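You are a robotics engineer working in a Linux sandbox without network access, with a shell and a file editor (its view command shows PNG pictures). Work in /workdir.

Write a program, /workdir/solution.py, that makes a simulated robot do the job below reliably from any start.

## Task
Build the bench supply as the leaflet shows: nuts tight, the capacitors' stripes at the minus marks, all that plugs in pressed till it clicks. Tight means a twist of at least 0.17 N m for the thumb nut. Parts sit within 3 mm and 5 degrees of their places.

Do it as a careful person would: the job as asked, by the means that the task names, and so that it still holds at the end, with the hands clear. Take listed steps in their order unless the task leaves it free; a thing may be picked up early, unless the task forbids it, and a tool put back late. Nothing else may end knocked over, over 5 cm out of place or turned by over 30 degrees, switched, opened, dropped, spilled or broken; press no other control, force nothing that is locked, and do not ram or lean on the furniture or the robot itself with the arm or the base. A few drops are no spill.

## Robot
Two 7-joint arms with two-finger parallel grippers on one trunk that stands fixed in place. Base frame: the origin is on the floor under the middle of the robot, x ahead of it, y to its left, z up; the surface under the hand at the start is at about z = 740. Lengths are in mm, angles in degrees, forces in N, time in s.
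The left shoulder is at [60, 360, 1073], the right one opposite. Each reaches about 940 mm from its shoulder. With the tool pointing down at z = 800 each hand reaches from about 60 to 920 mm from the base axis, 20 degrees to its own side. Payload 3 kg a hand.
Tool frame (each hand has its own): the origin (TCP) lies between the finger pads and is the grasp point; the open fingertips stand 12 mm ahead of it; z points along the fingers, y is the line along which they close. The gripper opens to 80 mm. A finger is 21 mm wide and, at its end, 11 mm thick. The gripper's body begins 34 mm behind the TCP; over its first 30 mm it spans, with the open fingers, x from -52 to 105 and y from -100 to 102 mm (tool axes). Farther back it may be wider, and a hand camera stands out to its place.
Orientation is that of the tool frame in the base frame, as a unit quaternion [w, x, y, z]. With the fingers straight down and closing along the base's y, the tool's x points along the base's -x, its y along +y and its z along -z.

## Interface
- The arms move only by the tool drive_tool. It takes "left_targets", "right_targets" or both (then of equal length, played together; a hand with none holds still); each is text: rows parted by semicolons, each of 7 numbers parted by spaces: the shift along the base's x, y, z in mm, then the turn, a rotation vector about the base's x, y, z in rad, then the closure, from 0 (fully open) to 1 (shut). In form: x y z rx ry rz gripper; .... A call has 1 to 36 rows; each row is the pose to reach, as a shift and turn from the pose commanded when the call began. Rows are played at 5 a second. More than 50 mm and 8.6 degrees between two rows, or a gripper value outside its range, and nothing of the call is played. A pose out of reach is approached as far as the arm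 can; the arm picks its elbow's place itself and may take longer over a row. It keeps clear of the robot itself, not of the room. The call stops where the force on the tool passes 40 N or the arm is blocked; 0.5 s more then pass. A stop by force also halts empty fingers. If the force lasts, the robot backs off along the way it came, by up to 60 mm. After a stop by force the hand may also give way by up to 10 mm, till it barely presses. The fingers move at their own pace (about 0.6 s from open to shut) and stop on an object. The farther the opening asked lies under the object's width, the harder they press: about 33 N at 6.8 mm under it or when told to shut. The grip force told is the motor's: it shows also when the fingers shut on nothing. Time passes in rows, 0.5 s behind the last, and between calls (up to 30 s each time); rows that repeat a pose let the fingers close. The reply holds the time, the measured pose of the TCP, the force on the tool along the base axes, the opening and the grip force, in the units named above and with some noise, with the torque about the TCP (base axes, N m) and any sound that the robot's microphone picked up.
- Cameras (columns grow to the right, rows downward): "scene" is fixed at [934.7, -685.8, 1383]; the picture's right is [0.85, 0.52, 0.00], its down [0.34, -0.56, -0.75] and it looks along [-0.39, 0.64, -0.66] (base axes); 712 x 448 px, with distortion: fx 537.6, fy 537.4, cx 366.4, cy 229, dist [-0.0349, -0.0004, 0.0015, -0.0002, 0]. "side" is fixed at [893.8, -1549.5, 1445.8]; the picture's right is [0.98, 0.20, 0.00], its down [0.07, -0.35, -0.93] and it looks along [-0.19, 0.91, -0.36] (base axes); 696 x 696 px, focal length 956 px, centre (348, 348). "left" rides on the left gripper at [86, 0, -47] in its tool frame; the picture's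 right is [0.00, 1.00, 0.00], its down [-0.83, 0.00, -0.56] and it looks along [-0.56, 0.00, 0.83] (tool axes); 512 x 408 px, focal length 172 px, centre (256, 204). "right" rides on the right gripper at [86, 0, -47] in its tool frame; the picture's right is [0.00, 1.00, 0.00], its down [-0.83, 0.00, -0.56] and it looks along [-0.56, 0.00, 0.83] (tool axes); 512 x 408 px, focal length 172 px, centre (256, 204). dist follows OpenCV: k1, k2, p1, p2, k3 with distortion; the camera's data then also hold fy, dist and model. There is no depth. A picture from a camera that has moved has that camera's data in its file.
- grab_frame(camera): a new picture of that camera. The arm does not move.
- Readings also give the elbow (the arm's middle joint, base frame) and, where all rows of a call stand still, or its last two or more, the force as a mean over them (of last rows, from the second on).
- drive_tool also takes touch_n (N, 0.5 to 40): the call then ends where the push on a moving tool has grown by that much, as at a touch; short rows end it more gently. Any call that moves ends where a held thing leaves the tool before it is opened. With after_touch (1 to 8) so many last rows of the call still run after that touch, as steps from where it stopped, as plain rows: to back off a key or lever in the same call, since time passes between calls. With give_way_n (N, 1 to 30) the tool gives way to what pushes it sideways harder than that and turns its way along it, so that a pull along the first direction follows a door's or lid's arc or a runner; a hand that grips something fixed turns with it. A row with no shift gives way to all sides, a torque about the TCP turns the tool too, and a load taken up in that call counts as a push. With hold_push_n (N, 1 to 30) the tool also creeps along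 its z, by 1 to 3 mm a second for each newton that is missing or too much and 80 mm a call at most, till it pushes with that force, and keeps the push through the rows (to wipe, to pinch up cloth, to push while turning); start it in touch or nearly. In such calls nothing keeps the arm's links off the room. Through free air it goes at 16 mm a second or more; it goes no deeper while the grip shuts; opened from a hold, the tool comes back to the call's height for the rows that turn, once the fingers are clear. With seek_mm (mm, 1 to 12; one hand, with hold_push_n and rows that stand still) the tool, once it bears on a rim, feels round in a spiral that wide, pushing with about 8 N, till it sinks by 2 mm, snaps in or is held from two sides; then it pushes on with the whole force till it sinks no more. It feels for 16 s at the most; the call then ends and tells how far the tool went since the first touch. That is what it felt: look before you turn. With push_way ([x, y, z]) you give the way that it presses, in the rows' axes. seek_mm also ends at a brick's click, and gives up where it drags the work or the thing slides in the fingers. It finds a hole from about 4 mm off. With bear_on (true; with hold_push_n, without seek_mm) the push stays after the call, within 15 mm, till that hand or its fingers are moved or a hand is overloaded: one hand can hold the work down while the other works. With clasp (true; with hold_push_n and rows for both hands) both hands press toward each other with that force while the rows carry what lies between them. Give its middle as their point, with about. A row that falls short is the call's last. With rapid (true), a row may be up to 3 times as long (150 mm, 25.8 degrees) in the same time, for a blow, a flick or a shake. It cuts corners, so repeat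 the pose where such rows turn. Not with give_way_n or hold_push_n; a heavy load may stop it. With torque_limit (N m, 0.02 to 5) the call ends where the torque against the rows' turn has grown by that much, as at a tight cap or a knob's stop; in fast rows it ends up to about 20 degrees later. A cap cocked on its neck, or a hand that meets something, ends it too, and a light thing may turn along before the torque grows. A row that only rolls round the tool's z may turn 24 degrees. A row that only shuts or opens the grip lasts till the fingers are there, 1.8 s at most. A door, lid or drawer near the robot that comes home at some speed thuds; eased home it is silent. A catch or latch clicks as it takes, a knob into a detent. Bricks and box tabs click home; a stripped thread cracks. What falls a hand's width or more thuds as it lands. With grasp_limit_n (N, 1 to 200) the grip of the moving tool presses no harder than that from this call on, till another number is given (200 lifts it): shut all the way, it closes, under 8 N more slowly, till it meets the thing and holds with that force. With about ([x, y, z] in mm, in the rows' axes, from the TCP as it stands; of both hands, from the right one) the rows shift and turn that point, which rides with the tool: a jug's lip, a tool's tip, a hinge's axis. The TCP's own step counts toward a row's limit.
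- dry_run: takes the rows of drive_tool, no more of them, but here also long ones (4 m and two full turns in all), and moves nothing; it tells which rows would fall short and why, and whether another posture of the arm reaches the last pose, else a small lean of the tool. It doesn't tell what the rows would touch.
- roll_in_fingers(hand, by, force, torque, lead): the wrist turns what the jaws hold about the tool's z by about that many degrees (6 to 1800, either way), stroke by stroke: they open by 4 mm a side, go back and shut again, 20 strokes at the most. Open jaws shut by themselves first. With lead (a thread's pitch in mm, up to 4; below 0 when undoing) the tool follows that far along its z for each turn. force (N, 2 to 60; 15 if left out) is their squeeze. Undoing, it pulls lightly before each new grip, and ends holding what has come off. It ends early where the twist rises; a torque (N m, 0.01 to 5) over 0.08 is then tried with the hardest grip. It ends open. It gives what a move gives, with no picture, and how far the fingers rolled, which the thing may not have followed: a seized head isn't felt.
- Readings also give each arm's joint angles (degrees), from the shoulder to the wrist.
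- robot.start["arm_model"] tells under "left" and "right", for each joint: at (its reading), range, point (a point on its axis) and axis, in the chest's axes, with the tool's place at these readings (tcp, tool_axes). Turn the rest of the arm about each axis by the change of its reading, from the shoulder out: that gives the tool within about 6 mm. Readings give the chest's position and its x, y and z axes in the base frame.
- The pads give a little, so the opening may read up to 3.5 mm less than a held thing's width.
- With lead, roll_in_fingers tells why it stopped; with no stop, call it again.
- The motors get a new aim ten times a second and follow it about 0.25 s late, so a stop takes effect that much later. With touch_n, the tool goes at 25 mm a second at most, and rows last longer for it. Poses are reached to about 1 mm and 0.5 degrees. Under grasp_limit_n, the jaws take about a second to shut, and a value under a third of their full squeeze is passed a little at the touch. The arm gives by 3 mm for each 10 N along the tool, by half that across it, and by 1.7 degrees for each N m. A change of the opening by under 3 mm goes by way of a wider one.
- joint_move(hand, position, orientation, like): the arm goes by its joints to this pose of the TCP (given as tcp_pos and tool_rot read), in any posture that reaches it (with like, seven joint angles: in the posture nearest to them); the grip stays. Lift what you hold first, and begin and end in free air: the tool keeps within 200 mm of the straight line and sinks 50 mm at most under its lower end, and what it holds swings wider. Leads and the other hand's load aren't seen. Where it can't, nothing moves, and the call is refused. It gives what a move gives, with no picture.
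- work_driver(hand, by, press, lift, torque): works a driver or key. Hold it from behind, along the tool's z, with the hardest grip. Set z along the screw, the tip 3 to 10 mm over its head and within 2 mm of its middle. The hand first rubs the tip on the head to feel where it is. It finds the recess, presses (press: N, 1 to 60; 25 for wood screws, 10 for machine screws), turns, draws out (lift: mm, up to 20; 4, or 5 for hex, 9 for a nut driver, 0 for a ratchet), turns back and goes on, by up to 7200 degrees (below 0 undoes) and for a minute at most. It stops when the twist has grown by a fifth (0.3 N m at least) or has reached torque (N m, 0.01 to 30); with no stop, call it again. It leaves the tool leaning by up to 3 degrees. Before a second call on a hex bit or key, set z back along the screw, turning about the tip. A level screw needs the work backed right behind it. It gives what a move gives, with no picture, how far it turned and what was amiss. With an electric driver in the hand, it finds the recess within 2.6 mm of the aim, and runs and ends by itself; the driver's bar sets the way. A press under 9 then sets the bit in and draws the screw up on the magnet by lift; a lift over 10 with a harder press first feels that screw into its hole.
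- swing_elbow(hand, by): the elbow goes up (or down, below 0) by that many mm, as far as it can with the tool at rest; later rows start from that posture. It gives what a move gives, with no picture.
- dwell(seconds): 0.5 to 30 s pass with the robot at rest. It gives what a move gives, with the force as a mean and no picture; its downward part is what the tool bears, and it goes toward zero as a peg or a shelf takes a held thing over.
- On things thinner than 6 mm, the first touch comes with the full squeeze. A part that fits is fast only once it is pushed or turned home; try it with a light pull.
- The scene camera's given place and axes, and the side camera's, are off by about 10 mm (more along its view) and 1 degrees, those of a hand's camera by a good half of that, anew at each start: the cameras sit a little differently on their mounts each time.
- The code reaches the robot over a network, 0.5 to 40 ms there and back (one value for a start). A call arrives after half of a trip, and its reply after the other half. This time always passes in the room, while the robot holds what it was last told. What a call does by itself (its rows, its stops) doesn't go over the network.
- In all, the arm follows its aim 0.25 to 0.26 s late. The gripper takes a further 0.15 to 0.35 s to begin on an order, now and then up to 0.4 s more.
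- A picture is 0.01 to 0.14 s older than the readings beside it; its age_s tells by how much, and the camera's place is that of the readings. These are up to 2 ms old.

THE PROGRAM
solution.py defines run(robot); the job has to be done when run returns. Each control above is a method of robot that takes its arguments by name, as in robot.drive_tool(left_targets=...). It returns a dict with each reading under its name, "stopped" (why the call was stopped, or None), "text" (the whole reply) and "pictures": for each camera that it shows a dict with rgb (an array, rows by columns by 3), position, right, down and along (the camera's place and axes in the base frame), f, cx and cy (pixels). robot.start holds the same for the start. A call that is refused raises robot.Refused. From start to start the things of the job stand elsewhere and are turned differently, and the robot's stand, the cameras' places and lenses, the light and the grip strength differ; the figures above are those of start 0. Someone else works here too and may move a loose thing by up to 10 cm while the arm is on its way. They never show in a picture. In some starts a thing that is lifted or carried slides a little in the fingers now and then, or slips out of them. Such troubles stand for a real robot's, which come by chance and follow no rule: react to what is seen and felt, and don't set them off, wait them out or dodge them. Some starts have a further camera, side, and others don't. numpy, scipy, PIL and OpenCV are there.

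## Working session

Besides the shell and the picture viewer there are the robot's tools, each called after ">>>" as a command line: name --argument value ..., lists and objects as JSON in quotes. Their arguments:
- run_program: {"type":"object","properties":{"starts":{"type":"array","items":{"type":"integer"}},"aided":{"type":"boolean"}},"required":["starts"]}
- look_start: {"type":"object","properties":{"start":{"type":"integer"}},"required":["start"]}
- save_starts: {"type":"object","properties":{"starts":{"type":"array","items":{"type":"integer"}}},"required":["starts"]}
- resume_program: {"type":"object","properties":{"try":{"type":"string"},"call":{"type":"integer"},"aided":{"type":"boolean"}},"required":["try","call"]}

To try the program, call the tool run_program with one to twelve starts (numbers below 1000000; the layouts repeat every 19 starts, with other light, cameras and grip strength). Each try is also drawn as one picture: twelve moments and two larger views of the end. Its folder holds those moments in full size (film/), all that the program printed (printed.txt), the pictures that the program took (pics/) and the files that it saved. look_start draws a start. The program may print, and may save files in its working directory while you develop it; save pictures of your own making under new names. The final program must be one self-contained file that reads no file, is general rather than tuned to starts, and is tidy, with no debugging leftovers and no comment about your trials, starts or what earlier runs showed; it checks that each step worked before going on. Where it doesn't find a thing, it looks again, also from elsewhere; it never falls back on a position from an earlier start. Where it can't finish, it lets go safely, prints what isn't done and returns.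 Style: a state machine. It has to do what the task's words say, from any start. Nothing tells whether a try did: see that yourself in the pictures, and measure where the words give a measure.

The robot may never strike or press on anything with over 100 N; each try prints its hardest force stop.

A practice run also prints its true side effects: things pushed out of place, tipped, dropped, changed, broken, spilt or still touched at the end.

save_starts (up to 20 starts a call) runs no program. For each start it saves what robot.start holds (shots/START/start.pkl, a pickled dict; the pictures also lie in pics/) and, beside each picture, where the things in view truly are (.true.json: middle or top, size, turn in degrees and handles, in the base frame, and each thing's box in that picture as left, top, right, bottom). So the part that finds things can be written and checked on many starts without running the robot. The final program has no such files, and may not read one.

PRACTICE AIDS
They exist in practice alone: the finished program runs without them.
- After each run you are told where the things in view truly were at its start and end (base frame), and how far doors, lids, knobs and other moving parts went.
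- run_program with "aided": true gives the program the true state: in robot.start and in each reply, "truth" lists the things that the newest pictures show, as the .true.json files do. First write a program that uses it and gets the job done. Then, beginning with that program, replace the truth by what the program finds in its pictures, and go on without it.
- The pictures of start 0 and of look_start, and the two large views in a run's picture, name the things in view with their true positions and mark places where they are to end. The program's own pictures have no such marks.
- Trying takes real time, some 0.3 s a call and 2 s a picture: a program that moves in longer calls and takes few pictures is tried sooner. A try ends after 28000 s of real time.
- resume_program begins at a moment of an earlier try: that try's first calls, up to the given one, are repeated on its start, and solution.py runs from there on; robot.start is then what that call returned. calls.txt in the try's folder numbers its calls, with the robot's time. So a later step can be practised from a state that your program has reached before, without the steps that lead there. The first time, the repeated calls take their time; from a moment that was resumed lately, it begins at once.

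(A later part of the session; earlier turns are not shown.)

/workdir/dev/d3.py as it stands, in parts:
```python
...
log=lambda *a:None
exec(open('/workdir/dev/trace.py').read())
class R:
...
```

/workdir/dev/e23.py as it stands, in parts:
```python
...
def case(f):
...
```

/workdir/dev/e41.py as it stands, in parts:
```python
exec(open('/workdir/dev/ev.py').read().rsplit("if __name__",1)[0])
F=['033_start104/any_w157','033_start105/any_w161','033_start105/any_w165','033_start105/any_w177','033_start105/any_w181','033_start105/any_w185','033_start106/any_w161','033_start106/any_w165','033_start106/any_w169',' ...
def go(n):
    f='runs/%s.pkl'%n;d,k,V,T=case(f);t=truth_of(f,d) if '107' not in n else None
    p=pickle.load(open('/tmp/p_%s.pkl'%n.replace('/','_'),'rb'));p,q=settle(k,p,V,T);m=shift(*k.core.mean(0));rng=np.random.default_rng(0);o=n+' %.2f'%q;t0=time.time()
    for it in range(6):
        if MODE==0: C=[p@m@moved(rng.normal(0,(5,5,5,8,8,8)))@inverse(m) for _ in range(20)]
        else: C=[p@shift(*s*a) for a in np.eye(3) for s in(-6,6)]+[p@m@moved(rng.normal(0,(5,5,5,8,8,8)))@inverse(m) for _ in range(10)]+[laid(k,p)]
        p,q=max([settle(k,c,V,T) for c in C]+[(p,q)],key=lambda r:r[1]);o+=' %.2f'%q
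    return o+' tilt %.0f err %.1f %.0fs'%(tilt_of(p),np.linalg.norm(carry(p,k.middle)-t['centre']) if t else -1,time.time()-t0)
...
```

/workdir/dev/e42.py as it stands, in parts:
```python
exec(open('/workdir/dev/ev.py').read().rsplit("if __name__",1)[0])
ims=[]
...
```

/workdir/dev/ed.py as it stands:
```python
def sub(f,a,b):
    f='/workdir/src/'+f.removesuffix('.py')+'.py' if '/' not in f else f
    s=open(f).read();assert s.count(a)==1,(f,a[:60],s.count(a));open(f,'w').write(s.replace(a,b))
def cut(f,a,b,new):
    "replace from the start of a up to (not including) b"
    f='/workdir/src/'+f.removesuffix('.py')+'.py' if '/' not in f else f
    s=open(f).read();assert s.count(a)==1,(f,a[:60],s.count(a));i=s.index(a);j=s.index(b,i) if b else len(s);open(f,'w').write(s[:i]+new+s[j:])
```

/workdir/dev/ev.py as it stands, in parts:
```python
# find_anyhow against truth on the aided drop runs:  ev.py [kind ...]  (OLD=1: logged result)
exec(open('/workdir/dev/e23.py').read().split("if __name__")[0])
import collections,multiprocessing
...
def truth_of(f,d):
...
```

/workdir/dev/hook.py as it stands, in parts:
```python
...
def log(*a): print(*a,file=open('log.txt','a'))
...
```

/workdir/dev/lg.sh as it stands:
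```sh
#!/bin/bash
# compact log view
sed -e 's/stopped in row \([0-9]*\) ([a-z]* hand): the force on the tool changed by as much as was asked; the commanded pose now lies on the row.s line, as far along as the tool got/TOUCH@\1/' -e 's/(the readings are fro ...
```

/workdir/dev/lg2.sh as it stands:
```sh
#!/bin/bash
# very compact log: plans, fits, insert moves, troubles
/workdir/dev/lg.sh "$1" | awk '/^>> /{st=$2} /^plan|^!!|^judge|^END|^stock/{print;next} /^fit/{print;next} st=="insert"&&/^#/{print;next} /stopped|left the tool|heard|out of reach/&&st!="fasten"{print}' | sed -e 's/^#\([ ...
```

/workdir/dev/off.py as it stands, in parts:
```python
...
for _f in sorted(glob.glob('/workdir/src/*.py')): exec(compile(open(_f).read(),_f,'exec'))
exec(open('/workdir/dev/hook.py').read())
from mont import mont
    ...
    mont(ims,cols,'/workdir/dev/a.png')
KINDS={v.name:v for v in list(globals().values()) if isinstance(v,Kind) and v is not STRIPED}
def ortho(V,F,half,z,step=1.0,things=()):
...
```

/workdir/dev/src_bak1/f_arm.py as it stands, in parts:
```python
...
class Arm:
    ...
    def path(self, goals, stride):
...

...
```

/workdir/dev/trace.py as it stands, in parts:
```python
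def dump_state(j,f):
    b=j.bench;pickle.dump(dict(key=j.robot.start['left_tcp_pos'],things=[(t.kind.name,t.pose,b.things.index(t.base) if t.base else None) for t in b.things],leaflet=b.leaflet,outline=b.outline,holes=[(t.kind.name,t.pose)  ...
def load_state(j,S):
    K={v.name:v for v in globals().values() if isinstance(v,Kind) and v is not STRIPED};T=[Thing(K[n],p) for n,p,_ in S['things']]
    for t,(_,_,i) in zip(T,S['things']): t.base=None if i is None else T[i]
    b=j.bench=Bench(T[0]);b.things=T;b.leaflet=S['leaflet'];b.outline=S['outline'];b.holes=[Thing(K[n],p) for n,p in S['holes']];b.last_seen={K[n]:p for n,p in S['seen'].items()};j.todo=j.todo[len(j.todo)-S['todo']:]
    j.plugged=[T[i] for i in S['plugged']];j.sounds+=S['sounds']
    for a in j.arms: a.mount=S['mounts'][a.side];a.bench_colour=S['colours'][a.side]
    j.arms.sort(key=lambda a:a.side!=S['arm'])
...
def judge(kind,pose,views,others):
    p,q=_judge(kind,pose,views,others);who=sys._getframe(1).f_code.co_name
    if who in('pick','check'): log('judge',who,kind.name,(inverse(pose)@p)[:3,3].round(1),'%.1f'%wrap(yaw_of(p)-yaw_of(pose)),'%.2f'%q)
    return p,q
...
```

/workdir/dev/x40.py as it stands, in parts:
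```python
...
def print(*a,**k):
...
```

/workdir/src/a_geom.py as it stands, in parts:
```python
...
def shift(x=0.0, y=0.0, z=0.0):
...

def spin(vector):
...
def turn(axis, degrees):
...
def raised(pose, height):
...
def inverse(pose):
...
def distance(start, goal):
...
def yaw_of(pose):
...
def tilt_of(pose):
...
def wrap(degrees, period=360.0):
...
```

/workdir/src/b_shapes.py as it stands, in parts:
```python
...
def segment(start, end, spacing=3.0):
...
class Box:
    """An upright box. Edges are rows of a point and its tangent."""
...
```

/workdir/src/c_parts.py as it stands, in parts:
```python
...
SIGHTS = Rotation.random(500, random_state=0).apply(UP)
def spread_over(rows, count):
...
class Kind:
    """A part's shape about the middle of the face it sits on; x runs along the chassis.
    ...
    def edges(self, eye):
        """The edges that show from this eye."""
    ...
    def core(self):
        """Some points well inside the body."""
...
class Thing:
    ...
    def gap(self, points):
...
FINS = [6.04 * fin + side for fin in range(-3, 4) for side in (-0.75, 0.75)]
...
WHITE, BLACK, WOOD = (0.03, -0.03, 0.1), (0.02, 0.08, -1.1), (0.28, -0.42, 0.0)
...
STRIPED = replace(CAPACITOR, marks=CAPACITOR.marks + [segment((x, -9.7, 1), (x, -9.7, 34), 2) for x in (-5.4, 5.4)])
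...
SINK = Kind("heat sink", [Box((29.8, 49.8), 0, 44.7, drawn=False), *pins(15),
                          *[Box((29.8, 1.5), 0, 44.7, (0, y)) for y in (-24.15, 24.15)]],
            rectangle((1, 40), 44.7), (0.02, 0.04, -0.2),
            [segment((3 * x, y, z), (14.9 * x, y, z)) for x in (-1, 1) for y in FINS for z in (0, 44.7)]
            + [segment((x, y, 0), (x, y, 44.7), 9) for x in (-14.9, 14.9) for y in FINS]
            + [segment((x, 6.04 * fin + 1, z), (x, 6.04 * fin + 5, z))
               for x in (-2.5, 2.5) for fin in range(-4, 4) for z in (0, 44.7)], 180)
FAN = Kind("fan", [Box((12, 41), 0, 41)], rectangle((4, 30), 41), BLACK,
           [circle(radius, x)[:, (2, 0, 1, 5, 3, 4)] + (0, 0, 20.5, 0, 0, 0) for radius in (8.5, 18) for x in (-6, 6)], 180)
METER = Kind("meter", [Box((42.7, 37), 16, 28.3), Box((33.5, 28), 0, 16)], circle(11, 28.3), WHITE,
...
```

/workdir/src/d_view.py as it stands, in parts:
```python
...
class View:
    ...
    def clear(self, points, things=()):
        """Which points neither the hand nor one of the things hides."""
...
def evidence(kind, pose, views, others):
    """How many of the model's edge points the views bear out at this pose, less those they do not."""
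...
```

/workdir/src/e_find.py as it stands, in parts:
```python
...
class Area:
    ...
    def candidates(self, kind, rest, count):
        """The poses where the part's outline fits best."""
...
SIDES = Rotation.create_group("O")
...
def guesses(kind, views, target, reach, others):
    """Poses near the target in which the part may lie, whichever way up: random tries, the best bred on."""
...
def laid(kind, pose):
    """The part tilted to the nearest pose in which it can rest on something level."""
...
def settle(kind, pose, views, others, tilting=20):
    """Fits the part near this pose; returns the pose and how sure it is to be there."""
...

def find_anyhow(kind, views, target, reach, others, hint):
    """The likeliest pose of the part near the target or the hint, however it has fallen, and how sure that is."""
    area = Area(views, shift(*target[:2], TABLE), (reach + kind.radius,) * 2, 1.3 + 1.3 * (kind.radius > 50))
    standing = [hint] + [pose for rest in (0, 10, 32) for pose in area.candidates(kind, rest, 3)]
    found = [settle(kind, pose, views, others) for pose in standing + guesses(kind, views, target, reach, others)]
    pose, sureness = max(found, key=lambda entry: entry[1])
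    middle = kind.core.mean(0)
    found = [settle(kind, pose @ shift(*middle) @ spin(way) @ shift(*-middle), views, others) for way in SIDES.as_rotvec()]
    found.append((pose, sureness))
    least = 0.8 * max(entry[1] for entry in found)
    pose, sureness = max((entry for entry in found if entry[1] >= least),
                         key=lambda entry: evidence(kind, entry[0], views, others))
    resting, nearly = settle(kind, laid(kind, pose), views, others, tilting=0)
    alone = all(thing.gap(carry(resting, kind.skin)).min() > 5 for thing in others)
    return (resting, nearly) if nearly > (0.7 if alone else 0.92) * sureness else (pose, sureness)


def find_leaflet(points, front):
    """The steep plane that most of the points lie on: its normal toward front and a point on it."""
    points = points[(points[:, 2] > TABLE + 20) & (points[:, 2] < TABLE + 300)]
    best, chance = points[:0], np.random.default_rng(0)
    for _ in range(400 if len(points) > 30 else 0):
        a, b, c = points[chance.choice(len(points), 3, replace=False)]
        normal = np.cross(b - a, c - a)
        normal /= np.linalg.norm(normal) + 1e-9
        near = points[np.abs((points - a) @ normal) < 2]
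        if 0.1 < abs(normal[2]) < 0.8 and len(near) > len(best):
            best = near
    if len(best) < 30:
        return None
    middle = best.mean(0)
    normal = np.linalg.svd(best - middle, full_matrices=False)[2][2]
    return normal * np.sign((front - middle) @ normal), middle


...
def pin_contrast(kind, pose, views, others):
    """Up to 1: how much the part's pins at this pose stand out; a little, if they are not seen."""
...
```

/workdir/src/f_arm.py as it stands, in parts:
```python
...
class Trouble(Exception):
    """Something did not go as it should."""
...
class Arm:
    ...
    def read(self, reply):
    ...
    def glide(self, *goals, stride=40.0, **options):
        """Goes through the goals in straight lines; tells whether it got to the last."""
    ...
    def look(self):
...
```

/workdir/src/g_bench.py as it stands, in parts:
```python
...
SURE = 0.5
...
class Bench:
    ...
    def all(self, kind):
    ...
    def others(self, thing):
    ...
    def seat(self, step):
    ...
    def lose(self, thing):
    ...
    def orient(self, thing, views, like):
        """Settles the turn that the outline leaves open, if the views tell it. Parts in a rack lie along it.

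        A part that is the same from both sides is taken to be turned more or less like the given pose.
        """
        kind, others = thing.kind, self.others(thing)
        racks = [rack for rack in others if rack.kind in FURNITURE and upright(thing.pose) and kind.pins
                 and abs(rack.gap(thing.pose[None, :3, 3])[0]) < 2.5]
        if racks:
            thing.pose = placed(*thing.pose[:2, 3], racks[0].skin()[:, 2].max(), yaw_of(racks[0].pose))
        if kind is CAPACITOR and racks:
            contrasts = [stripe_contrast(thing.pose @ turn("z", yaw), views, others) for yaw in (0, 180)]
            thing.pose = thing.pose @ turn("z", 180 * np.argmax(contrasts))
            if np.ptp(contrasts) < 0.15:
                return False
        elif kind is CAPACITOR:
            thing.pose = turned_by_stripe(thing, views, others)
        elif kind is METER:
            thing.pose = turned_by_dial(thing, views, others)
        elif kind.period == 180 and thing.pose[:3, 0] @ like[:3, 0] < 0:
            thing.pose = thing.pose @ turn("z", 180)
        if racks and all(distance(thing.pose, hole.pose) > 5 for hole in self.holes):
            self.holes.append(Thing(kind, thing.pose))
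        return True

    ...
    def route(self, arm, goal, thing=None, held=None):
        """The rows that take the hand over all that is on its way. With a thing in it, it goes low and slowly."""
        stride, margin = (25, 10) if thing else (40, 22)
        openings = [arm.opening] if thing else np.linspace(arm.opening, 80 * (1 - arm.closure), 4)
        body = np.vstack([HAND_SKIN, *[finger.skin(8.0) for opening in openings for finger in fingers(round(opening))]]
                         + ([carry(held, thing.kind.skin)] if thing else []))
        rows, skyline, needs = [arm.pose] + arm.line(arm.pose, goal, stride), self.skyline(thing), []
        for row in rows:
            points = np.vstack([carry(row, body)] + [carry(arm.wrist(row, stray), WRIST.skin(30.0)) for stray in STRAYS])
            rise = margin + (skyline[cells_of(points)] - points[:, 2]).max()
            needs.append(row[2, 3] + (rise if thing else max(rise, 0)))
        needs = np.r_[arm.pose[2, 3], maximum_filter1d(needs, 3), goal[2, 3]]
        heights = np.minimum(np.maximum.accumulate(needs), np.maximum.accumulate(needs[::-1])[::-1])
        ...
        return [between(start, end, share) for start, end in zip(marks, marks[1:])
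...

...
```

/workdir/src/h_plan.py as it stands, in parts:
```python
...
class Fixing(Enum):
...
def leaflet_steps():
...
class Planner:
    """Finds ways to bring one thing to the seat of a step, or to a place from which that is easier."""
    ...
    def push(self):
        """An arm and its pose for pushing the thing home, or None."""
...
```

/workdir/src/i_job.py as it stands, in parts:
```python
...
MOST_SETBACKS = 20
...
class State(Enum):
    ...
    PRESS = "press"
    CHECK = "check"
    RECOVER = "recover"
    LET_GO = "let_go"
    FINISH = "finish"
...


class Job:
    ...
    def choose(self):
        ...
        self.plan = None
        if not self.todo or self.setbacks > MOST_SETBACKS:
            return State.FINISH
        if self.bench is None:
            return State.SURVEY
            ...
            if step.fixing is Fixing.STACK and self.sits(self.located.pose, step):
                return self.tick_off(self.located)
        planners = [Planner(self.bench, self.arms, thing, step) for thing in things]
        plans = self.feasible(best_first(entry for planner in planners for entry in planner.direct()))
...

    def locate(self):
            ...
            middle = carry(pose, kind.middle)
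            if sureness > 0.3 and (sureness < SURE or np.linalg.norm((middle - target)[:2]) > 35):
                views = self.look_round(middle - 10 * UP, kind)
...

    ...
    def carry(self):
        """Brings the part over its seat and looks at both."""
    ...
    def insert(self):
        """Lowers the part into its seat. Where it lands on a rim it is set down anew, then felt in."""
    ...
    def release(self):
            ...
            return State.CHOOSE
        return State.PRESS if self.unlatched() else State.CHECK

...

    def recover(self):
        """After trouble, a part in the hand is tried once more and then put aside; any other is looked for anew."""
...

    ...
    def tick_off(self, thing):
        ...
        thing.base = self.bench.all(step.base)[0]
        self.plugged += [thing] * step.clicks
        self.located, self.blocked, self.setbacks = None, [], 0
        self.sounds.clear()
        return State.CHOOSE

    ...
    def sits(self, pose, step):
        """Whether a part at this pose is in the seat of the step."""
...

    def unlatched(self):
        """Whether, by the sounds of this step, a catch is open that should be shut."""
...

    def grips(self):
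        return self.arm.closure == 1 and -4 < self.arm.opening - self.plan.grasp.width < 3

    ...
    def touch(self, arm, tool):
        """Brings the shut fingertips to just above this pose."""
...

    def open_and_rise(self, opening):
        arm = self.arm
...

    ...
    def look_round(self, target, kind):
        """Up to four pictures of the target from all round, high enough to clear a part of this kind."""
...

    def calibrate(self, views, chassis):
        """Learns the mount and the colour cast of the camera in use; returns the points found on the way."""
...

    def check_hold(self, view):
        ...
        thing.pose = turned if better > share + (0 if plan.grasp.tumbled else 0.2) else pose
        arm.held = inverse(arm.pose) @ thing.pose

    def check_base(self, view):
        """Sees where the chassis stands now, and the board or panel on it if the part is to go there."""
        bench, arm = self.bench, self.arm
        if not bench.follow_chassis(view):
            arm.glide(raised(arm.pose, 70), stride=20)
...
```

View /workdir/dev/a.png

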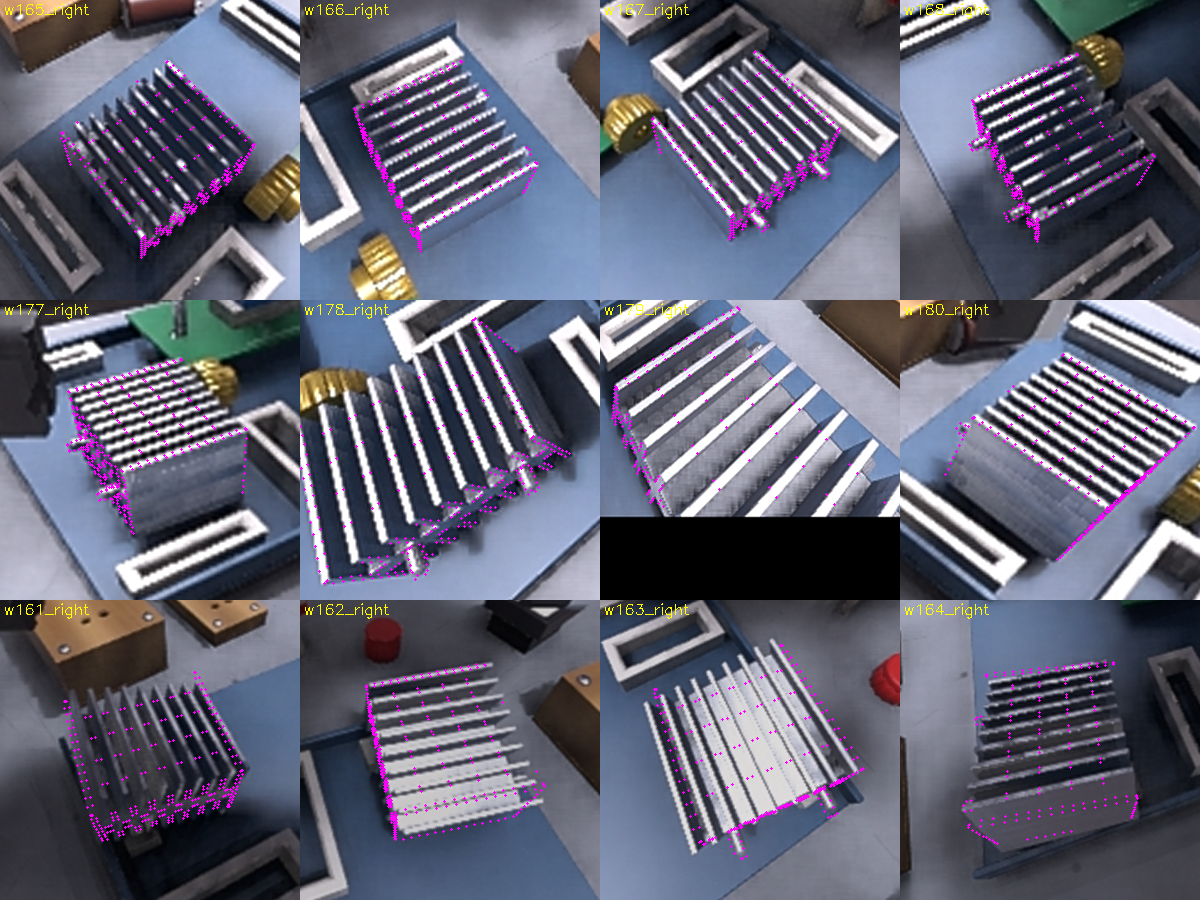

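```bash
cd /workdir; python3 - <<'E'
import sys;sys.path.insert(0,'dev')
from ed import *
sub('c_parts','''for z in (0, 44.7)], 180)
''','''for z in (0, 44.7)],
            180, (WHITE, BLACK, (-0.26, 0.2, -0.8)))
''')
cut('e_find','''    pose, sureness = max(found, key=lambda entry: entry[1])
    middle = kind.core''','def find_leaflet','''    pose, sureness = climbed(kind, *max(found, key=lambda entry: entry[1]), views, others)
    found = [settle(kind, turned_over(kind, pose, spin(way)), views, others) for way in SIDES.as_rotvec()]
    found.append((pose, sureness))
    least = 0.8 * max(entry[1] for entry in found)
    pose, sureness = max((entry for entry in found if entry[1] >= least),
                         key=lambda entry: evidence(kind, entry[0], views, others))
    pose, sureness = climbed(kind, pose, sureness, views, others)
    if kind.pins and kind.period:
        pose = max(pose, turned_over(kind, pose, turn("y", 180)),
                   key=lambda pose: evidence(kind, pose, views, others) + 200 * pin_contrast(kind, pose, views, others))
    resting, nearly = settle(kind, laid(kind, pose), views, others, tilting=0)
    alone = all(thing.gap(carry(resting, kind.skin)).min() > 5 for thing in others)
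    return (resting, nearly) if nearly > (0.7 if alone else 0.92) * sureness else (pose, sureness)


''')
sub('e_find','def find_anyhow','''def turned_over(kind, pose, way):
    """The pose after this turn about the middle of the part's body."""
    middle = kind.core.mean(0)
    return pose @ shift(*middle) @ way @ shift(*-middle)


def climbed(kind, pose, sureness, views, others):
    """Moves the part along its own axes for as long as it fits clearly better."""
    while True:
        step, better = max((settle(kind, pose @ shift(*way * axis), views, others) for axis in np.eye(3) for way in (-6, 6)),
                           key=lambda entry: entry[1])
        if better < sureness + 0.02:
            return pose, sureness
        pose, sureness = step, better


def find_anyhow''')
E
cat > dev/e43.py <<'E'
exec(open('/workdir/dev/ev.py').read().rsplit("if __name__",1)[0])
F=['033_start104/any_w157','033_start105/any_w161','033_start105/any_w165','033_start105/any_w169','033_start105/any_w177','033_start105/any_w181','033_start105/any_w185','033_start106/any_w161','033_start106/any_w165','033_start106/any_w169','033_start107/any_w182','033_start107/any_w186','033_start107/any_w202','034_start205/any_w051','034_start205/any_w055','034_start205/any_w074']
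def go(n):
    f='runs/%s.pkl'%n;d,k,V,T=case(f);t=truth_of(f,d) if '107' not in n else None;t0=time.time()
    p,q=find_anyhow(k,V,d['target'],d['reach'],T,d.get('hint',T[0].pose))
    return n+' %.2f tilt %.0f err %.1f off %.0f/%d %.0fs'%(q,tilt_of(p),np.linalg.norm(carry(p,k.middle)-t['centre']) if t else -1,np.abs((t['centre'] if t else carry(p,k.middle))-d['target'])[:2].max(),d['reach'],time.time()-t0)
if os.environ.get('THIN'):
    def thinned(edges, sight):
        flat = edges[:, :3] - np.outer(edges[:, :3] @ sight, sight)
        return edges[np.sort(np.unique(np.rint(flat / 5), axis=0, return_index=True)[1])]
    SINK.looks=np.array([spread_over(thinned(SINK.edges(SINK.middle + 150 * s),s), 56) for s in SIGHTS])
print('\n'.join(multiprocessing.Pool(2).map(go,F,1)),'\n')
E
export OMP_NUM_THREADS=1; time python3 dev/e43.py; THIN=1 python3 dev/e43.py
```

```text
033_start104/any_w157 0.65 tilt 145 err 5.2 off 72/90 14s
033_start105/any_w161 0.42 tilt 0 err 10.9 off 40/90 14s
033_start105/any_w165 0.81 tilt 90 err 0.7 off 2/30 11s
033_start105/any_w169 0.50 tilt 95 err 49.9 off 15/90 13s
033_start105/any_w177 0.48 tilt 114 err 67.7 off 82/90 12s
033_start105/any_w181 0.54 tilt 81 err 7.4 off 19/30 13s
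033_start105/any_w185 0.60 tilt 80 err 8.2 off 86/90 13s
033_start106/any_w161 0.37 tilt 84 err 7.5 off 24/90 12s
033_start106/any_w165 0.82 tilt 90 err 0.5 off 9/30 13s
033_start106/any_w169 0.49 tilt 85 err 2.9 off 45/90 13s
033_start107/any_w182 0.75 tilt 90 err -1.0 off 42/90 13s
033_start107/any_w186 0.88 tilt 90 err -1.0 off 10/30 12s
033_start107/any_w202 0.78 tilt 90 err -1.0 off 83/90 13s
034_start205/any_w051 0.39 tilt 180 err -1.0 off 95/90 13s
034_start205/any_w055 0.83 tilt 60 err -1.0 off 16/30 11s
034_start205/any_w074 0.78 tilt 180 err -1.0 off 9/90 11s 

033_start104/any_w157 0.65 tilt 146 err 5.1 off 72/90 13s
033_start105/any_w161 0.57 tilt 86 err 16.3 off 40/90 13s
033_start105/any_w165 0.56 tilt 94 err 7.0 off 2/30 12s
033_start105/any_w169 0.51 tilt 111 err 22.6 off 15/90 12s
033_start105/any_w177 0.49 tilt 180 err 17.9 off 82/90 13s
033_start105/any_w181 0.55 tilt 75 err 6.4 off 19/30 11s
033_start105/any_w185 0.81 tilt 90 err 7.4 off 86/90 11s
033_start106/any_w161 0.78 tilt 90 err 0.8 off 24/90 12s
033_start106/any_w165 0.55 tilt 80 err 5.4 off 9/30 11s
033_start106/any_w169 0.75 tilt 89 err 0.6 off 45/90 11s
033_start107/any_w182 0.76 tilt 90 err -1.0 off 42/90 12s
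033_start107/any_w186 0.88 tilt 90 err -1.0 off 10/30 10s
033_start107/any_w202 0.60 tilt 84 err -1.0 off 82/90 10s
034_start205/any_w051 0.38 tilt 91 err -1.0 off 53/90 11s
034_start205/any_w055 0.59 tilt 107 err -1.0 off 22/30 11s
034_start205/any_w074 0.78 tilt 180 err -1.0 off 9/90 10s 

real	1m41.965s
user	2m51.468s
sys	0m26.876s
```

```bash
cd /workdir; python3 - <<'E'
import sys;sys.path.insert(0,'dev')
from ed import *
sub('c_parts','''FAN = Kind(''','''FINS_UP = replace(SINK, solids=[Box((44.7, 49.8), 0, 29.8, drawn=False)],
                  marks=[segment((-22.3, y, 29.8), (22.3, y, 29.8)) for y in (*FINS, -24.9, -23.4, 23.4, 24.9)])
FAN = Kind(''')
cut('e_find','''    standing = [hint]''','''    pose, sureness = climbed(kind, *max''','''    poses = [hint] + [pose for rest in (0, 10, 32) for pose in area.candidates(kind, rest, 3)]
    if kind is SINK:
        poses += [pose @ shift(-22.3, 0, 14.9) @ turn("y", 90)
                  for rest in (0, 9, 15, 21, 32) for pose in area.candidates(FINS_UP, rest, 2)]
    found = [settle(kind, pose, views, others) for pose in poses + guesses(kind, views, target, reach, others)]
''')
for f in('off','hook'):
    s=open(f'/workdir/dev/{f}.py').read().replace('v is not STRIPED','v not in(STRIPED,FINS_UP)');open(f'/workdir/dev/{f}.py','w').write(s)
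E
export OMP_NUM_THREADS=1; time python3 dev/e43.py
```

```text
033_start104/any_w157 0.65 tilt 145 err 5.2 off 72/90 13s
033_start105/any_w161 0.90 tilt 90 err 0.3 off 40/90 12s
033_start105/any_w165 0.81 tilt 90 err 0.7 off 2/30 11s
033_start105/any_w169 0.84 tilt 90 err 0.7 off 15/90 12s
033_start105/any_w177 0.80 tilt 90 err 0.9 off 82/90 13s
033_start105/any_w181 0.84 tilt 90 err 0.5 off 19/30 11s
033_start105/any_w185 0.81 tilt 90 err 7.4 off 86/90 12s
033_start106/any_w161 0.50 tilt 81 err 6.3 off 24/90 13s
033_start106/any_w165 0.82 tilt 90 err 0.5 off 9/30 11s
033_start106/any_w169 0.60 tilt 89 err 4.7 off 45/90 13s
033_start107/any_w182 0.75 tilt 90 err -1.0 off 42/90 11s
033_start107/any_w186 0.88 tilt 90 err -1.0 off 10/30 10s
033_start107/any_w202 0.77 tilt 90 err -1.0 off 83/90 11s
034_start205/any_w051 0.62 tilt 93 err -1.0 off 105/90 13s
034_start205/any_w055 0.83 tilt 60 err -1.0 off 16/30 12s
034_start205/any_w074 0.78 tilt 180 err -1.0 off 9/90 11s 

real	1m36.554s
user	2m42.809s
sys	0m23.294s
```

```bash
cd /workdir; python3 - <<'E'
import sys;sys.path.insert(0,'dev')
from ed import *
sub('i_job','(sureness < SURE or np','(sureness < 0.65 or np')
sub('g_bench','''                 and abs(rack.gap(thing.pose[None, :3, 3])[0]) < 2.5]
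''','''                 and abs(rack.gap(thing.pose[None, :3, 3])[0]) < 2.5
                 and not (kind.period and abs(wrap(yaw_of(thing.pose) - yaw_of(rack.pose), 180)) > 10)]
''')
sub('g_bench','(25, 10) if thing','(25, 18) if thing')
E
export OMP_NUM_THREADS=1; cp -r src /tmp/src_ev; (time python3 dev/ev.py) > /tmp/ev.out 2>&1 &
sleep 5; tail -n +60 runs/034_start203/log.txt > /tmp/l.txt; dev/lg2.sh /tmp/l.txt 150 | grep -v '^fit\|^follow\|^slid' | awk '!/^#/ || /left the/' | grep -B3 -A12 TROUBLE | cut -c1-150; echo; tail -n +600 runs/034_start210/log.txt > /tmp/l.txt; dev/lg2.sh /tmp/l.txt 150 | awk '/^plan panel/{p=1} /^plan meter/{p=0} p' | cut -c1-150
```

```text
plan spacer STACK right score 0.98 ease 1.00/1.00 w 14 skew 0 z 15 lean 0->0 bank 0 yaw 40->40 open 26/26 cost 0.00 [510.9 151.6 0.0 | yaw -49.7 tilt 
judge pick spacer [-1. 0.1 0. ] 0.0 0.84
#77 F[0.5, -2.7, -0.9] op 0.0  the held thing left the tool
!! TROUBLE carry Slip(the part has slipped out of the fingers)
judge anyhow spacer [w027, w028, w029, w030] [570. -35. 740.] 90 [559.9 -21.4 15.0 | yaw -137.9 tilt 90.0] [553. -23. 755.] 0.97 cpu 7
judge located spacer [559.9 -21.4 15.0 | yaw -137.9 tilt 90.0]
plan spacer REST right score 0.02 ease 1.00/1.00 w 14 skew 0 z 8 lean -15->-15 bank -0 yaw 196->150 open 26/26 cost 0.11 [559.9 -21.4 15.0 | yaw -137.
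hold spacer [-1.1 -0. 0.6] [-0. -1.9 -0.3] 0.94
judge anyhow spacer [w032, w033, w034, w035] [529. 124. 740.] 90 [524.1 126.1 6.0 | yaw 63.4 tilt 90.0] [530. 123. 746.] 0.88 cpu 7
judge located spacer [524.1 126.1 6.0 | yaw 63.4 tilt 90.0]
plan spacer REST right score 0.07 ease 1.00/1.00 w 14 skew 0 z 13 lean 0->0 bank 0 yaw 149->-30 open 26/26 cost 0.00 [524.1 126.1 6.0 | yaw 63.4 tilt 
hold spacer [-0.2 0. -0.4] [0. 1.3 0.2] 0.69
judge anyhow spacer [w037, w038, w039, w040] [529. 123. 740.] 90 [535.8 120.5 6.1 | yaw -29.9 tilt 90.0] [530. 124. 746.] 0.87 cpu 7
judge located spacer [535.8 120.5 6.1 | yaw -29.9 tilt 90.0]
plan spacer REST right score 0.32 ease 1.00/1.00 w 14 skew 0 z 10 lean -30->25 bank -0 yaw 150->-30 open 26/26 cost 0.23 [535.8 120.5 6.1 | yaw -29.9 
hold spacer [-0.4 0.1 -1.1] [-0. 1.2 -0.1] 0.94
--
base panel [0.5 0.4 0. ] [0. 0. 0.1] 1.00
plan blue knob CLIP right score 0.67 ease 0.92/1.00 w 20 skew 0 z 22 lean -10->-10 bank 0 yaw -50->10 open 28/32 cost 0.16 [778.7 -116.9 0.0 | yaw -49
judge pick blue knob [0. 0. 0.] 0.0 0.00
!! TROUBLE pick Trouble(the blue knob is no longer where it was)
judge anyhow blue knob [w090, w091, w092, w093] [779. -117. 740.] 90 [845.3 -103.9 0.0 | yaw -75.8 tilt 0.0] [845. -104. 748.] 0.79 cpu 7
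judge anyhow blue knob [w094, w095, w096, w097] [845. -104. 748.] 30 [845.6 -104.0 -0.3 | yaw -57.2 tilt 0.0] [846. -104. 748.] 0.70 cpu 7
judge located blue knob [845.6 -104.0 0.0 | yaw -57.2 tilt 0.0]
plan blue knob CLIP right score 0.79 ease 1.00/1.00 w 20 skew 0 z 18 lean -24->-24 bank 0 yaw 193->200 open 32/32 cost 0.14 [845.6 -104.0 0.0 | yaw -5
hold blue knob [0.2 -0.2 -0.2] [0. 2.1 0.1] 0.89
base panel [-0.1 0.1 0. ] [0. 0. 0.] 1.00
END 0 []

plan panel PLUG right score 0.85 ease 1.00/1.00 w 44 skew 0 z 60 lean 10->10 bank 0 yaw 40->-41 open 56/56 cost 0.11 [732.9 29.5 0.0 | yaw 39.9 tilt 0
judge pick panel [-0.2 0.1 0. ] 0.1 0.88
slid panel [-0.2 0.1 0. ] [0. 0. 0.] 0.75
slid panel [-0.3 0.1 0.5] [0. 0. 0.] 0.57
slid panel [-0.3 0.1 0.4] [0. 0. 0.] 0.34
hold panel [0.2 0. 0.1] [-0. 0.3 -0.2] 0.73
fit follow_chassis chassis [0.3 0.2 0. ] [0. 0. -0.1] 0.93
#473 {t4} F[0.2, 0.6, -0.4] op 41.7 err [0.3 0. 16.2] [-0.1 0.2 -0. ]
#474 {t4} F[1.4, 0.4, -0.5] op 41.7 err [0.3 0.2 12.2] [-0.1 0.2 -0. ]
#475 {t4} F[-0.6, 0.3, -0.8] op 41.7 err [0. -0.2 8.5] [0.1 -0.4 -0. ]
#476 {t4} F[-0.2, 0.1, 0.7] op 41.7 TOUCH@4 err [-0.7 -0.3 7.9] [0.1 -0.4 0.1]
#477 {t8} F[0.3, -0.4, -0.6] op 41.7 TOUCH@6 err [0.6 0.2 7.6] [0.3 -0.4 -0.1]
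#478 {t15} F[0.3, -0.1, -1.1] op 41.7 err [-0.5 -0.2 11.4] [-0.2 0.1 -0.1]
#479 {t15} F[0.2, 0.1, -1.5] op 41.7 err [-0.5 -0. 10.4] [-0.2 0.1 -0.1]
#480 {t4} F[-0.4, 0.6, -0.1] op 41.7 TOUCH@4 err [-1.2 0.5 8.1] [0.3 0.3 0.4]
#481 {t8} F[-0.4, 0.3, 0.0] op 41.7 TOUCH@6 err [-0.6 0.4 6.9] [0.3 0.4 0.4]
#482 {p10, seek_mm: 4} F[0.6, 0.8, 1.4] op 41.7  [1.1, -4.4, -2.7] /  it sank and bears again, or is held from two sides err [3.3 -1.5 4.5] [1. 0.7 0.
#483 {t13} F[-0.6, -1.1, 1.7] op 41.7 TOUCH@7 err [3.6 -0.7 3.7] [0.8 0.7 0.1]
#484 {t19} F[-1.6, -0.1, 1.4] op 41.7 TOUCH@9 err [3.7 -0.8 3.4] [0.5 0.8 0.2]
#485 {t15} F[-0.3, 0.2, -0.8] op 41.7 err [-0.6 -0.5 11. ] [0.3 -0. 0.1]
#486 {t15} F[0.6, 0.9, -0.6] op 41.7 err [0.4 -0.2 10.5] [0.3 -0. 0.1]
#487 {t4} F[0.3, -0.6, -0.1] op 41.7 TOUCH@6 err [0.4 0.1 4.2] [0.3 -0.1 -0.2]
#488 {t8} F[-0.2, -0.2, -0.5] op 41.7 TOUCH@6 err [0.7 0.1 3.3] [0.4 0.1 -0.3]
#489 {t13} F[-0.6, -2.3, 2.5] op 41.7 TOUCH@7 err [1.1 0. 3.1] [0.3 -0.1 -0.2]
#490 {t19} F[-0.4, -0.4, 1.1] op 41.7 TOUCH@9 err [1.2 -0. 3. ] [0.3 -0.1 -0.2]
!! TROUBLE insert Trouble(the panel did not go in)
plan panel PLUG right score 0.85 ease 1.00/1.00 w 44 skew 0 z 60 lean 10->10 bank 0 yaw 40->-41 open 56/56 cost 0.11 [674.3 -129.8 36.6 | yaw -41.1 ti
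slid panel [-0.1 -0.2 0.5] [0. 0. 0.] 0.20
slid panel [0.1 0. 0.1] [0. 0. 0.] 0.16
slid panel [-0. 0.1 1.2] [0. 0. 0.] 0.30
hold panel [0. 0.1 -0. ] [-0. 0.3 0.1] 0.28
fit follow_chassis chassis [-0.1 -0.4 0. ] [0. 0. -0.1] 0.84
#494 {t4} F[0.4, 0.4, -0.6] op 41.7 err [0.2 -0.8 16.1] [-0. -0.1 -0. ]
#495 {t4} F[-0.9, -0.4, -1.6] op 41.7 err [0.5 0.4 12.5] [-0. -0.1 -0. ]
#496 {t4} F[0.5, 0.4, -0.7] op 41.7 err [-0.8 0. 9.2] [-0. -0.1 -0. ]
#497 {t4} F[0.9, -1.1, 0.2] op 41.7 TOUCH@9 err [0.3 0.1 -1.7] [0.3 0.1 -0.1]
#498 {t8} F[-0.4, -0.8, 0.5] op 41.7 TOUCH@6 err [0.3 0.3 -1.8] [0.3 0.3 0.1]
#499 {t13} F[-0.6, 0.3, 1.2] op 41.7 TOUCH@7 err [0.4 0.2 -1.8] [0.3 0.3 0.1]
#500 {t19} F[-0.6, -0.8, 2.2] op 41.7 TOUCH@8 err [0.6 0.1 -1.9] [0.2 0.3 0. ]
#501 {t15} F[0.2, 0.5, -0.9] op 41.7 err [-0.9 -0.3 11.7] [-0.2 0.1 0. ]
#502 {t15} F[-1.1, 0.0, -0.7] op 41.7 err [0.8 -0.6 8.8] [-0.2 0. -0. ]
#503 {t4} F[0.5, -0.6, 0.7] op 41.7 TOUCH@9 err [-0.4 0.5 -1.4] [0.2 0.1 -0.1]
#504 {t8} F[0.0, 0.3, 0.8] op 41.7 TOUCH@5 err [-0.1 0.4 -1.6] [0.2 0.1 0. ]
#505 {t13} F[0.0, 0.8, 1.2] op 41.7 TOUCH@7 err [0. 0.4 -1.6] [0.2 0.1 0. ]
#506 {t19} F[0.9, -0.6, 0.2] op 41.7 TOUCH@9 err [0. 0.4 -1.7] [0.2 0.1 0. ]
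#507 {t15} F[-0.5, -1.2, -1.2] op 41.7 err [-0.9 -0.1 11.5] [0.1 0.1 -0. ]
#508 {t15} F[-0.2, -0.2, -0.9] op 41.7 err [0.1 -0. 10. ] [-0.2 -0.5 -0. ]
#509 {t4} F[0.4, 0.1, 0.0] op 41.7 TOUCH@10 err [0.7 0.2 -1.8] [0.1 0.1 -0.1]
#510 {t8} F[-0.8, 0.0, 0.6] op 41.7 TOUCH@5 err [0.7 0.2 -1.8] [0.1 0.1 -0.1]
#511 {t13} F[-0.9, 0.1, 0.3] op 41.7 TOUCH@7 err [0.7 0.2 -1.8] [0.1 0.1 -0.1]
#512 {t19} F[-1.5, -1.0, 0.5] op 41.7 TOUCH@8 err [0.8 0.3 -1.8] [0.1 0.1 -0. ]
!! TROUBLE insert Trouble(the panel did not go in)
plan panel REST right score 0.95 ease 1.00/1.00 w 44 skew 0 z 60 lean 10->10 bank 0 yaw -41->0 open 42/56 cost 0.11 [675.6 -129.2 31.9 | yaw -41.3 til
slid panel [-0. 0. 0.1] [0. 0. 0.] 0.18
slid panel [-0. -0. -0.5] [0. 0. 0.] 0.12
slid panel [-0. 0. 0.2] [0. 0. 0.] 0.15
hold panel [1.9 -0.1 -1.5] [0. 0.3 0. ] 0.19
#516 {t4} F[1.0, -0.8, -0.8] op 41.7 err [0.4 0.7 8.4] [-0.1 0. -0.2]
#517 {t4} F[0.4, -0.2, -0.5] op 41.7 err [0.4 -0.3 3.4] [-0.2 0. 0.1]
#518 {t4} F[0.3, 0.5, -0.8] op 41.7 err [0.3 -0.4 1.9] [-0.2 0. 0.2]
#519 {t4} F[-0.8, 0.3, 0.2] op 41.7 TOUCH@5 err [-0.3 0.6 -1.8] [0.1 -0.1 -0.2]
judge anyhow panel [w072, w073, w074, w075] [492. 143. 740.] 90 [467.7 142.9 -0.1 | yaw -0.6 tilt 0.0] [468. 143. 768.] 0.77 cpu 9
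judge located panel [467.7 142.9 0.0 | yaw -0.6 tilt 0.0]
plan panel PLUG right score 0.95 ease 1.00/1.00 w 56 skew 0 z 48 lean 0->0 bank 0 yaw 89->49 open 68/68 cost 0.00 [467.7 142.9 0.0 | yaw -0.6 tilt 0.0
slid panel [-0.2 -0.3 -0.3] [0. 0. 0.] 0.80
slid panel [-0.2 -0.3 0.2] [0. 0. 0.] 0.44
slid panel [-0.2 -0.3 0.3] [0. 0. 0.] 0.38
hold panel [0.4 0.1 0.3] [-0. 0. 0.1] 0.83
fit follow_chassis chassis [0.3 -0.1 0. ] [0. 0. 0.] 0.90
#538 {t4} F[0.4, 0.4, -1.4] op 54.9 err [-0. -0.3 14.6] [-0.3 0.2 -0.3]
#539 {t4} F[0.2, 0.7, -0.2] op 54.9 err [-0.2 -0.6 13.2] [0. -0.3 0.3]
#540 {t4} F[0.6, 0.3, -0.5] op 54.9 err [-0. 0.3 9. ] [0.4 0.1 -0.3]
#541 {t4} F[0.0, 0.3, 0.7] op 54.9 TOUCH@8 err [0.4 -0.1 1.2] [-0.1 0.2 0.2]
#542 {t8} F[0.4, 0.9, -2.7] op 54.9 heard: snap / TOUCH@5 err [-0. 0.5 0.4] [0. 0.1 -0. ]
```

```bash
cd /workdir; cat > dev/e44.py <<'E'
import re,glob,sys,numpy as np,collections
H=collections.defaultdict(list);C=collections.defaultdict(list);P=collections.defaultdict(list);B=collections.defaultdict(list)
for r in sorted(sum([glob.glob(f'runs/{a}_start*') for a in sys.argv[1:]],[])):
    L=open(r+'/log.txt').read().split('\n');q=[]
    for i,l in enumerate(L):
        if l.startswith('>> carry'): q=[];kind=l[9:]
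        if l.startswith('fit check_slid') or l.startswith('fit check_hold'): q.append(float(l.split()[-1]))
        if l.startswith('fit check_hold'):
            nxt=[m for m in L[i:] if m.startswith(('!! TROUBLE','>> release','>> fasten'))][:1]
            H[kind].append((max(q),'!' if nxt and 'TROUBLE' in nxt[0] else '',r[5:]))
        if l.startswith('judge check'): C[l[12:l.index('[')]].append((float(l.split()[-1]),r[5:]))
        if l.startswith('judge pick'): P[l[11:l.index('[')]].append((float(l.split()[-1]),r[5:]))
for n,D in(('HOLD',H),('CHECK',C),('PICK',P)):
    print(n)
    for k,v in D.items(): v.sort();print('  ',k,len(v),'median %.2f'%v[len(v)//2][0],' '.join('%.2f%s'%(e[0],e[1] if n=='HOLD' else '')+('(%s)'%e[-1].replace('_start','/') if e[0]<.45 else '') for e in v[:9]))
E
python3 dev/e44.py 028 031 033 034
```

```text
HOLD
   spacer 75 median 0.76 0.50 0.53 0.53 0.55 0.56 0.59 0.60 0.61 0.61
   transformer 36 median 0.94 0.70 0.71 0.84 0.87 0.87 0.87 0.88 0.88 0.88
   board 36 median 0.88 0.74 0.77 0.80 0.82 0.83 0.83 0.84 0.85 0.85
   clamp disc 41 median 0.87 0.65 0.72 0.72 0.77 0.78 0.79 0.80 0.80 0.80
   thumb nut 107 median 0.69 0.53 0.53 0.53 0.54 0.54 0.54 0.55 0.56 0.56
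   capacitor 90 median 0.76 0.24(033/105) 0.45 0.53! 0.54 0.59 0.61 0.63 0.65 0.66
   relay 44 median 0.92 0.62 0.70 0.72 0.73 0.74 0.75 0.75 0.76 0.79
   rectifier 43 median 0.75 0.24!(033/106) 0.26(033/106) 0.37!(033/106) 0.57 0.57 0.57 0.57 0.61 0.63
   fuse carrier 42 median 0.95 0.55 0.55 0.56 0.58 0.62 0.65 0.70 0.72 0.73
   heat sink 45 median 0.89 0.54! 0.58! 0.65 0.69 0.74 0.78! 0.80! 0.81 0.82
   fan 60 median 0.86 0.28!(034/202) 0.37(034/202) 0.44(031/55) 0.47 0.50 0.53 0.55 0.59 0.61
   panel 35 median 0.75 0.19(034/210) 0.30!(034/210) 0.40(028/37) 0.56 0.59 0.61 0.69 0.69 0.70
   meter 34 median 0.70 0.50 0.58 0.58 0.61 0.62 0.62 0.64 0.65 0.65
   red knob 32 median 0.85 0.57 0.70 0.74 0.79 0.79 0.79 0.79 0.79 0.80
   blue knob 32 median 0.88 0.51 0.69 0.70 0.72 0.73 0.76 0.79 0.80 0.83
CHECK
   spacer  72 median 0.81 0.49 0.56 0.59 0.63 0.64 0.64 0.65 0.66 0.66
   transformer  36 median 0.71 0.58 0.58 0.60 0.61 0.62 0.62 0.64 0.64 0.65
   board  36 median 0.79 0.61 0.64 0.65 0.67 0.68 0.69 0.69 0.71 0.72
   clamp disc  35 median 0.81 0.53 0.67 0.69 0.69 0.72 0.73 0.73 0.73 0.74
   fan  32 median 0.74 0.20(028/37) 0.43(034/202) 0.51 0.60 0.62 0.62 0.66 0.71 0.71
PICK
   spacer  72 median 0.83 0.08(028/32) 0.63 0.68 0.68 0.71 0.72 0.72 0.73 0.73
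   transformer  36 median 0.73 0.16(033/104) 0.57 0.59 0.61 0.61 0.63 0.67 0.68 0.68
   board  36 median 0.86 0.76 0.77 0.79 0.79 0.79 0.82 0.82 0.82 0.82
   clamp disc  36 median 0.80 0.18(033/105) 0.69 0.71 0.72 0.73 0.73 0.75 0.75 0.76
   thumb nut  107 median 0.83 0.00(033/107) 0.57 0.61 0.61 0.63 0.65 0.67 0.67 0.68
   capacitor  70 median 0.80 0.52 0.57 0.59 0.62 0.64 0.64 0.65 0.66 0.68
   relay  35 median 0.79 0.51 0.54 0.63 0.67 0.68 0.69 0.71 0.71 0.72
   rectifier  35 median 0.81 0.47 0.59 0.61 0.65 0.69 0.70 0.70 0.72 0.72
   fuse carrier  35 median 0.85 0.35(028/37) 0.64 0.66 0.69 0.70 0.72 0.72 0.76 0.77
   heat sink  35 median 0.82 0.61 0.62 0.73 0.76 0.77 0.77 0.77 0.78 0.79
   fan  39 median 0.81 0.44(028/37) 0.57 0.57 0.58 0.65 0.66 0.68 0.71 0.72
   panel  33 median 0.76 0.60 0.60 0.67 0.67 0.69 0.72 0.72 0.72 0.73
   meter  32 median 0.86 0.11(034/207) 0.62 0.69 0.71 0.72 0.76 0.81 0.82 0.82
   red knob  32 median 0.84 0.61 0.63 0.65 0.68 0.68 0.69 0.69 0.71 0.73
   blue knob  31 median 0.77 0.00(034/203) 0.34(031/50) 0.45 0.48 0.55 0.56 0.58 0.60 0.68
```

```bash
cd /workdir; python3 - <<'E'
import sys;sys.path.insert(0,'dev')
from ed import *
sub('i_job','''    CHECK = "check"
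''','''    CHECK = "check"
    MEND = "mend"
''')
sub('i_job','''        if not self.todo or self.setbacks > MOST_SETBACKS:
            return State.FINISH
''','''        if self.open_catches() > 0 and self.setbacks <= MOST_SETBACKS:
            return State.MEND
        if not self.todo or self.setbacks > MOST_SETBACKS:
            return State.FINISH
''')
sub('i_job','''                return self.tick_off(self.located)
''','''                return self.tick_off(self.located)
''')
cut('i_job','''        return State.PRESS if self.unlatched()''','''    def recover(self)''','''        return State.PRESS if step.clicks else State.CHECK

    def press(self):
        """Pushes the part home, if it has not been heard to click yet."""
        self.push_home(self.plan.thing, lambda: self.open_catches() < 0)
        return State.CHECK

    def check(self):
        """Looks whether the part sits where it should, unless a click or a tight thread has told so."""
        step, thing = self.plan.step, self.plan.thing
        if step.clicks and "snap" not in self.sounds:
            raise Trouble(f"the {thing.kind.name} has not clicked")
        if (step.fixing is Fixing.STACK or "pop" in self.sounds) and not self.seen_in_place(thing, step):
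            raise Trouble(f"the {thing.kind.name} is not seen in its place")
        return self.tick_off(thing)

    def mend(self):
        """A catch has let go: pushes on what is plugged in, the latest first. What has come out is built in anew."""
        for step, thing in self.plugged[::-1]:
            if all(rider.base is not thing for rider in self.bench.things) and not self.seen_in_place(thing, step):
                self.plugged.remove((step, thing))
                self.todo.insert(0, step)
                self.bench.lose(thing)
                break
            if self.push_home(thing, lambda: self.open_catches() <= 0):
                break
        else:
            print("not done: a catch has let go and has not clicked again")
        self.sounds.clear()
        return State.CHOOSE

''')
sub('i_job','''        self.plugged += [thing] * step.clicks
''','''        self.plugged += [(step, thing)] * step.clicks
''')
sub('i_job','''        self.located, self.blocked, self.setbacks = None, [], 0
        self.sounds.clear()
''','''        self.located, self.blocked, self.setbacks = None, [], 0
        self.sounds[:] = ["pop"] * (self.open_catches() + step.clicks)
''')
cut('i_job','''    def unlatched(self)''','''    def grips(self)''','''    def open_catches(self):
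        """How many more catches have been heard to let go than to take, since the last step was done."""
        return self.sounds.count("pop") - self.sounds.count("snap")

''')
sub('i_job','''    def open_and_rise(self''','''    def push_home(self, thing, latched):
        """Pushes on the thing, harder and harder, till latched says that it is enough; tells whether it does."""
        found = not latched() and Planner(self.bench, self.arms, thing, None).push()
        if found:
            arm, tool = found
            self.touch(arm, tool)
            for force in (4, 9, 15):
                if not latched():
                    arm.press(force, arm.pose[2, 3] - tool[2, 3] + 2 + force / 2)
            arm.glide(raised(arm.pose, 30), stride=10)
        return latched()

    def open_and_rise(self''')
sub('i_job','''    def calibrate(self, views''','''    def seen_in_place(self, thing, step):
        """Whether the part shows in its seat: from where the hand is or, failing that, from all round."""
        def shows(views, least):
            pose, sureness = judge(thing.kind, thing.pose, views, self.bench.others(thing))
            return sureness > least and self.sits(pose, step)

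        return (shows([self.arm.look()], 0.55)
                or shows(self.look_round(carry(thing.pose, thing.kind.middle), thing.kind), 0.4))

    def calibrate(self, views''')
sub('i_job','''        arm.held = inverse(arm.pose) @ thing.pose

''','''        arm.held = inverse(arm.pose) @ thing.pose
        if max(share, better) < 0.39 and not plan.step.detour:
            plan.failures += 1
            raise Trouble(f"the {thing.kind.name} has turned in the fingers")

''')
sub('/workdir/dev/hook.py',"plugged=[b.things.index(t) for t in j.plugged]","plugged=[b.things.index(t) for _,t in j.plugged]")
sub('/workdir/dev/hook.py',"j.plugged=[T[i] for i in S['plugged']]","j.plugged=[(min((s for s in leaflet_steps() if s.kind is T[i].kind),key=lambda s:distance(b.seat(s),T[i].pose)),T[i]) for i in S['plugged']]")
sub('/workdir/dev/trace.py',"if who in('pick','check'): log('judge',who,","if who in('pick','shows'): log('judge',who.replace('shows','check'),")
E
sleep 500; cat /tmp/ev.out
```

```text
/workdir/src/d_view.py:43: RuntimeWarning: Mean of empty slice.
  middle = points.mean(0)
numpy/_core/_methods.py:136: RuntimeWarning: invalid value encountered in divide
  ret = um.true_divide(Traceback (most recent call last):
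  File "<stdin>", line 93, in <module>
  File "/workdir/dev/ed.py", line 3, in sub
    s=open(f).read();assert s.count(a)==1,(f,a[:60],s.count(a));open(f,'w').write(s.replace(a,b))
                            ^^^^^^^^^^^^^
AssertionError: ('/workdir/dev/hook.py', 'plugged=[b.things.index(t) for t in j.plugged]', 0)
```

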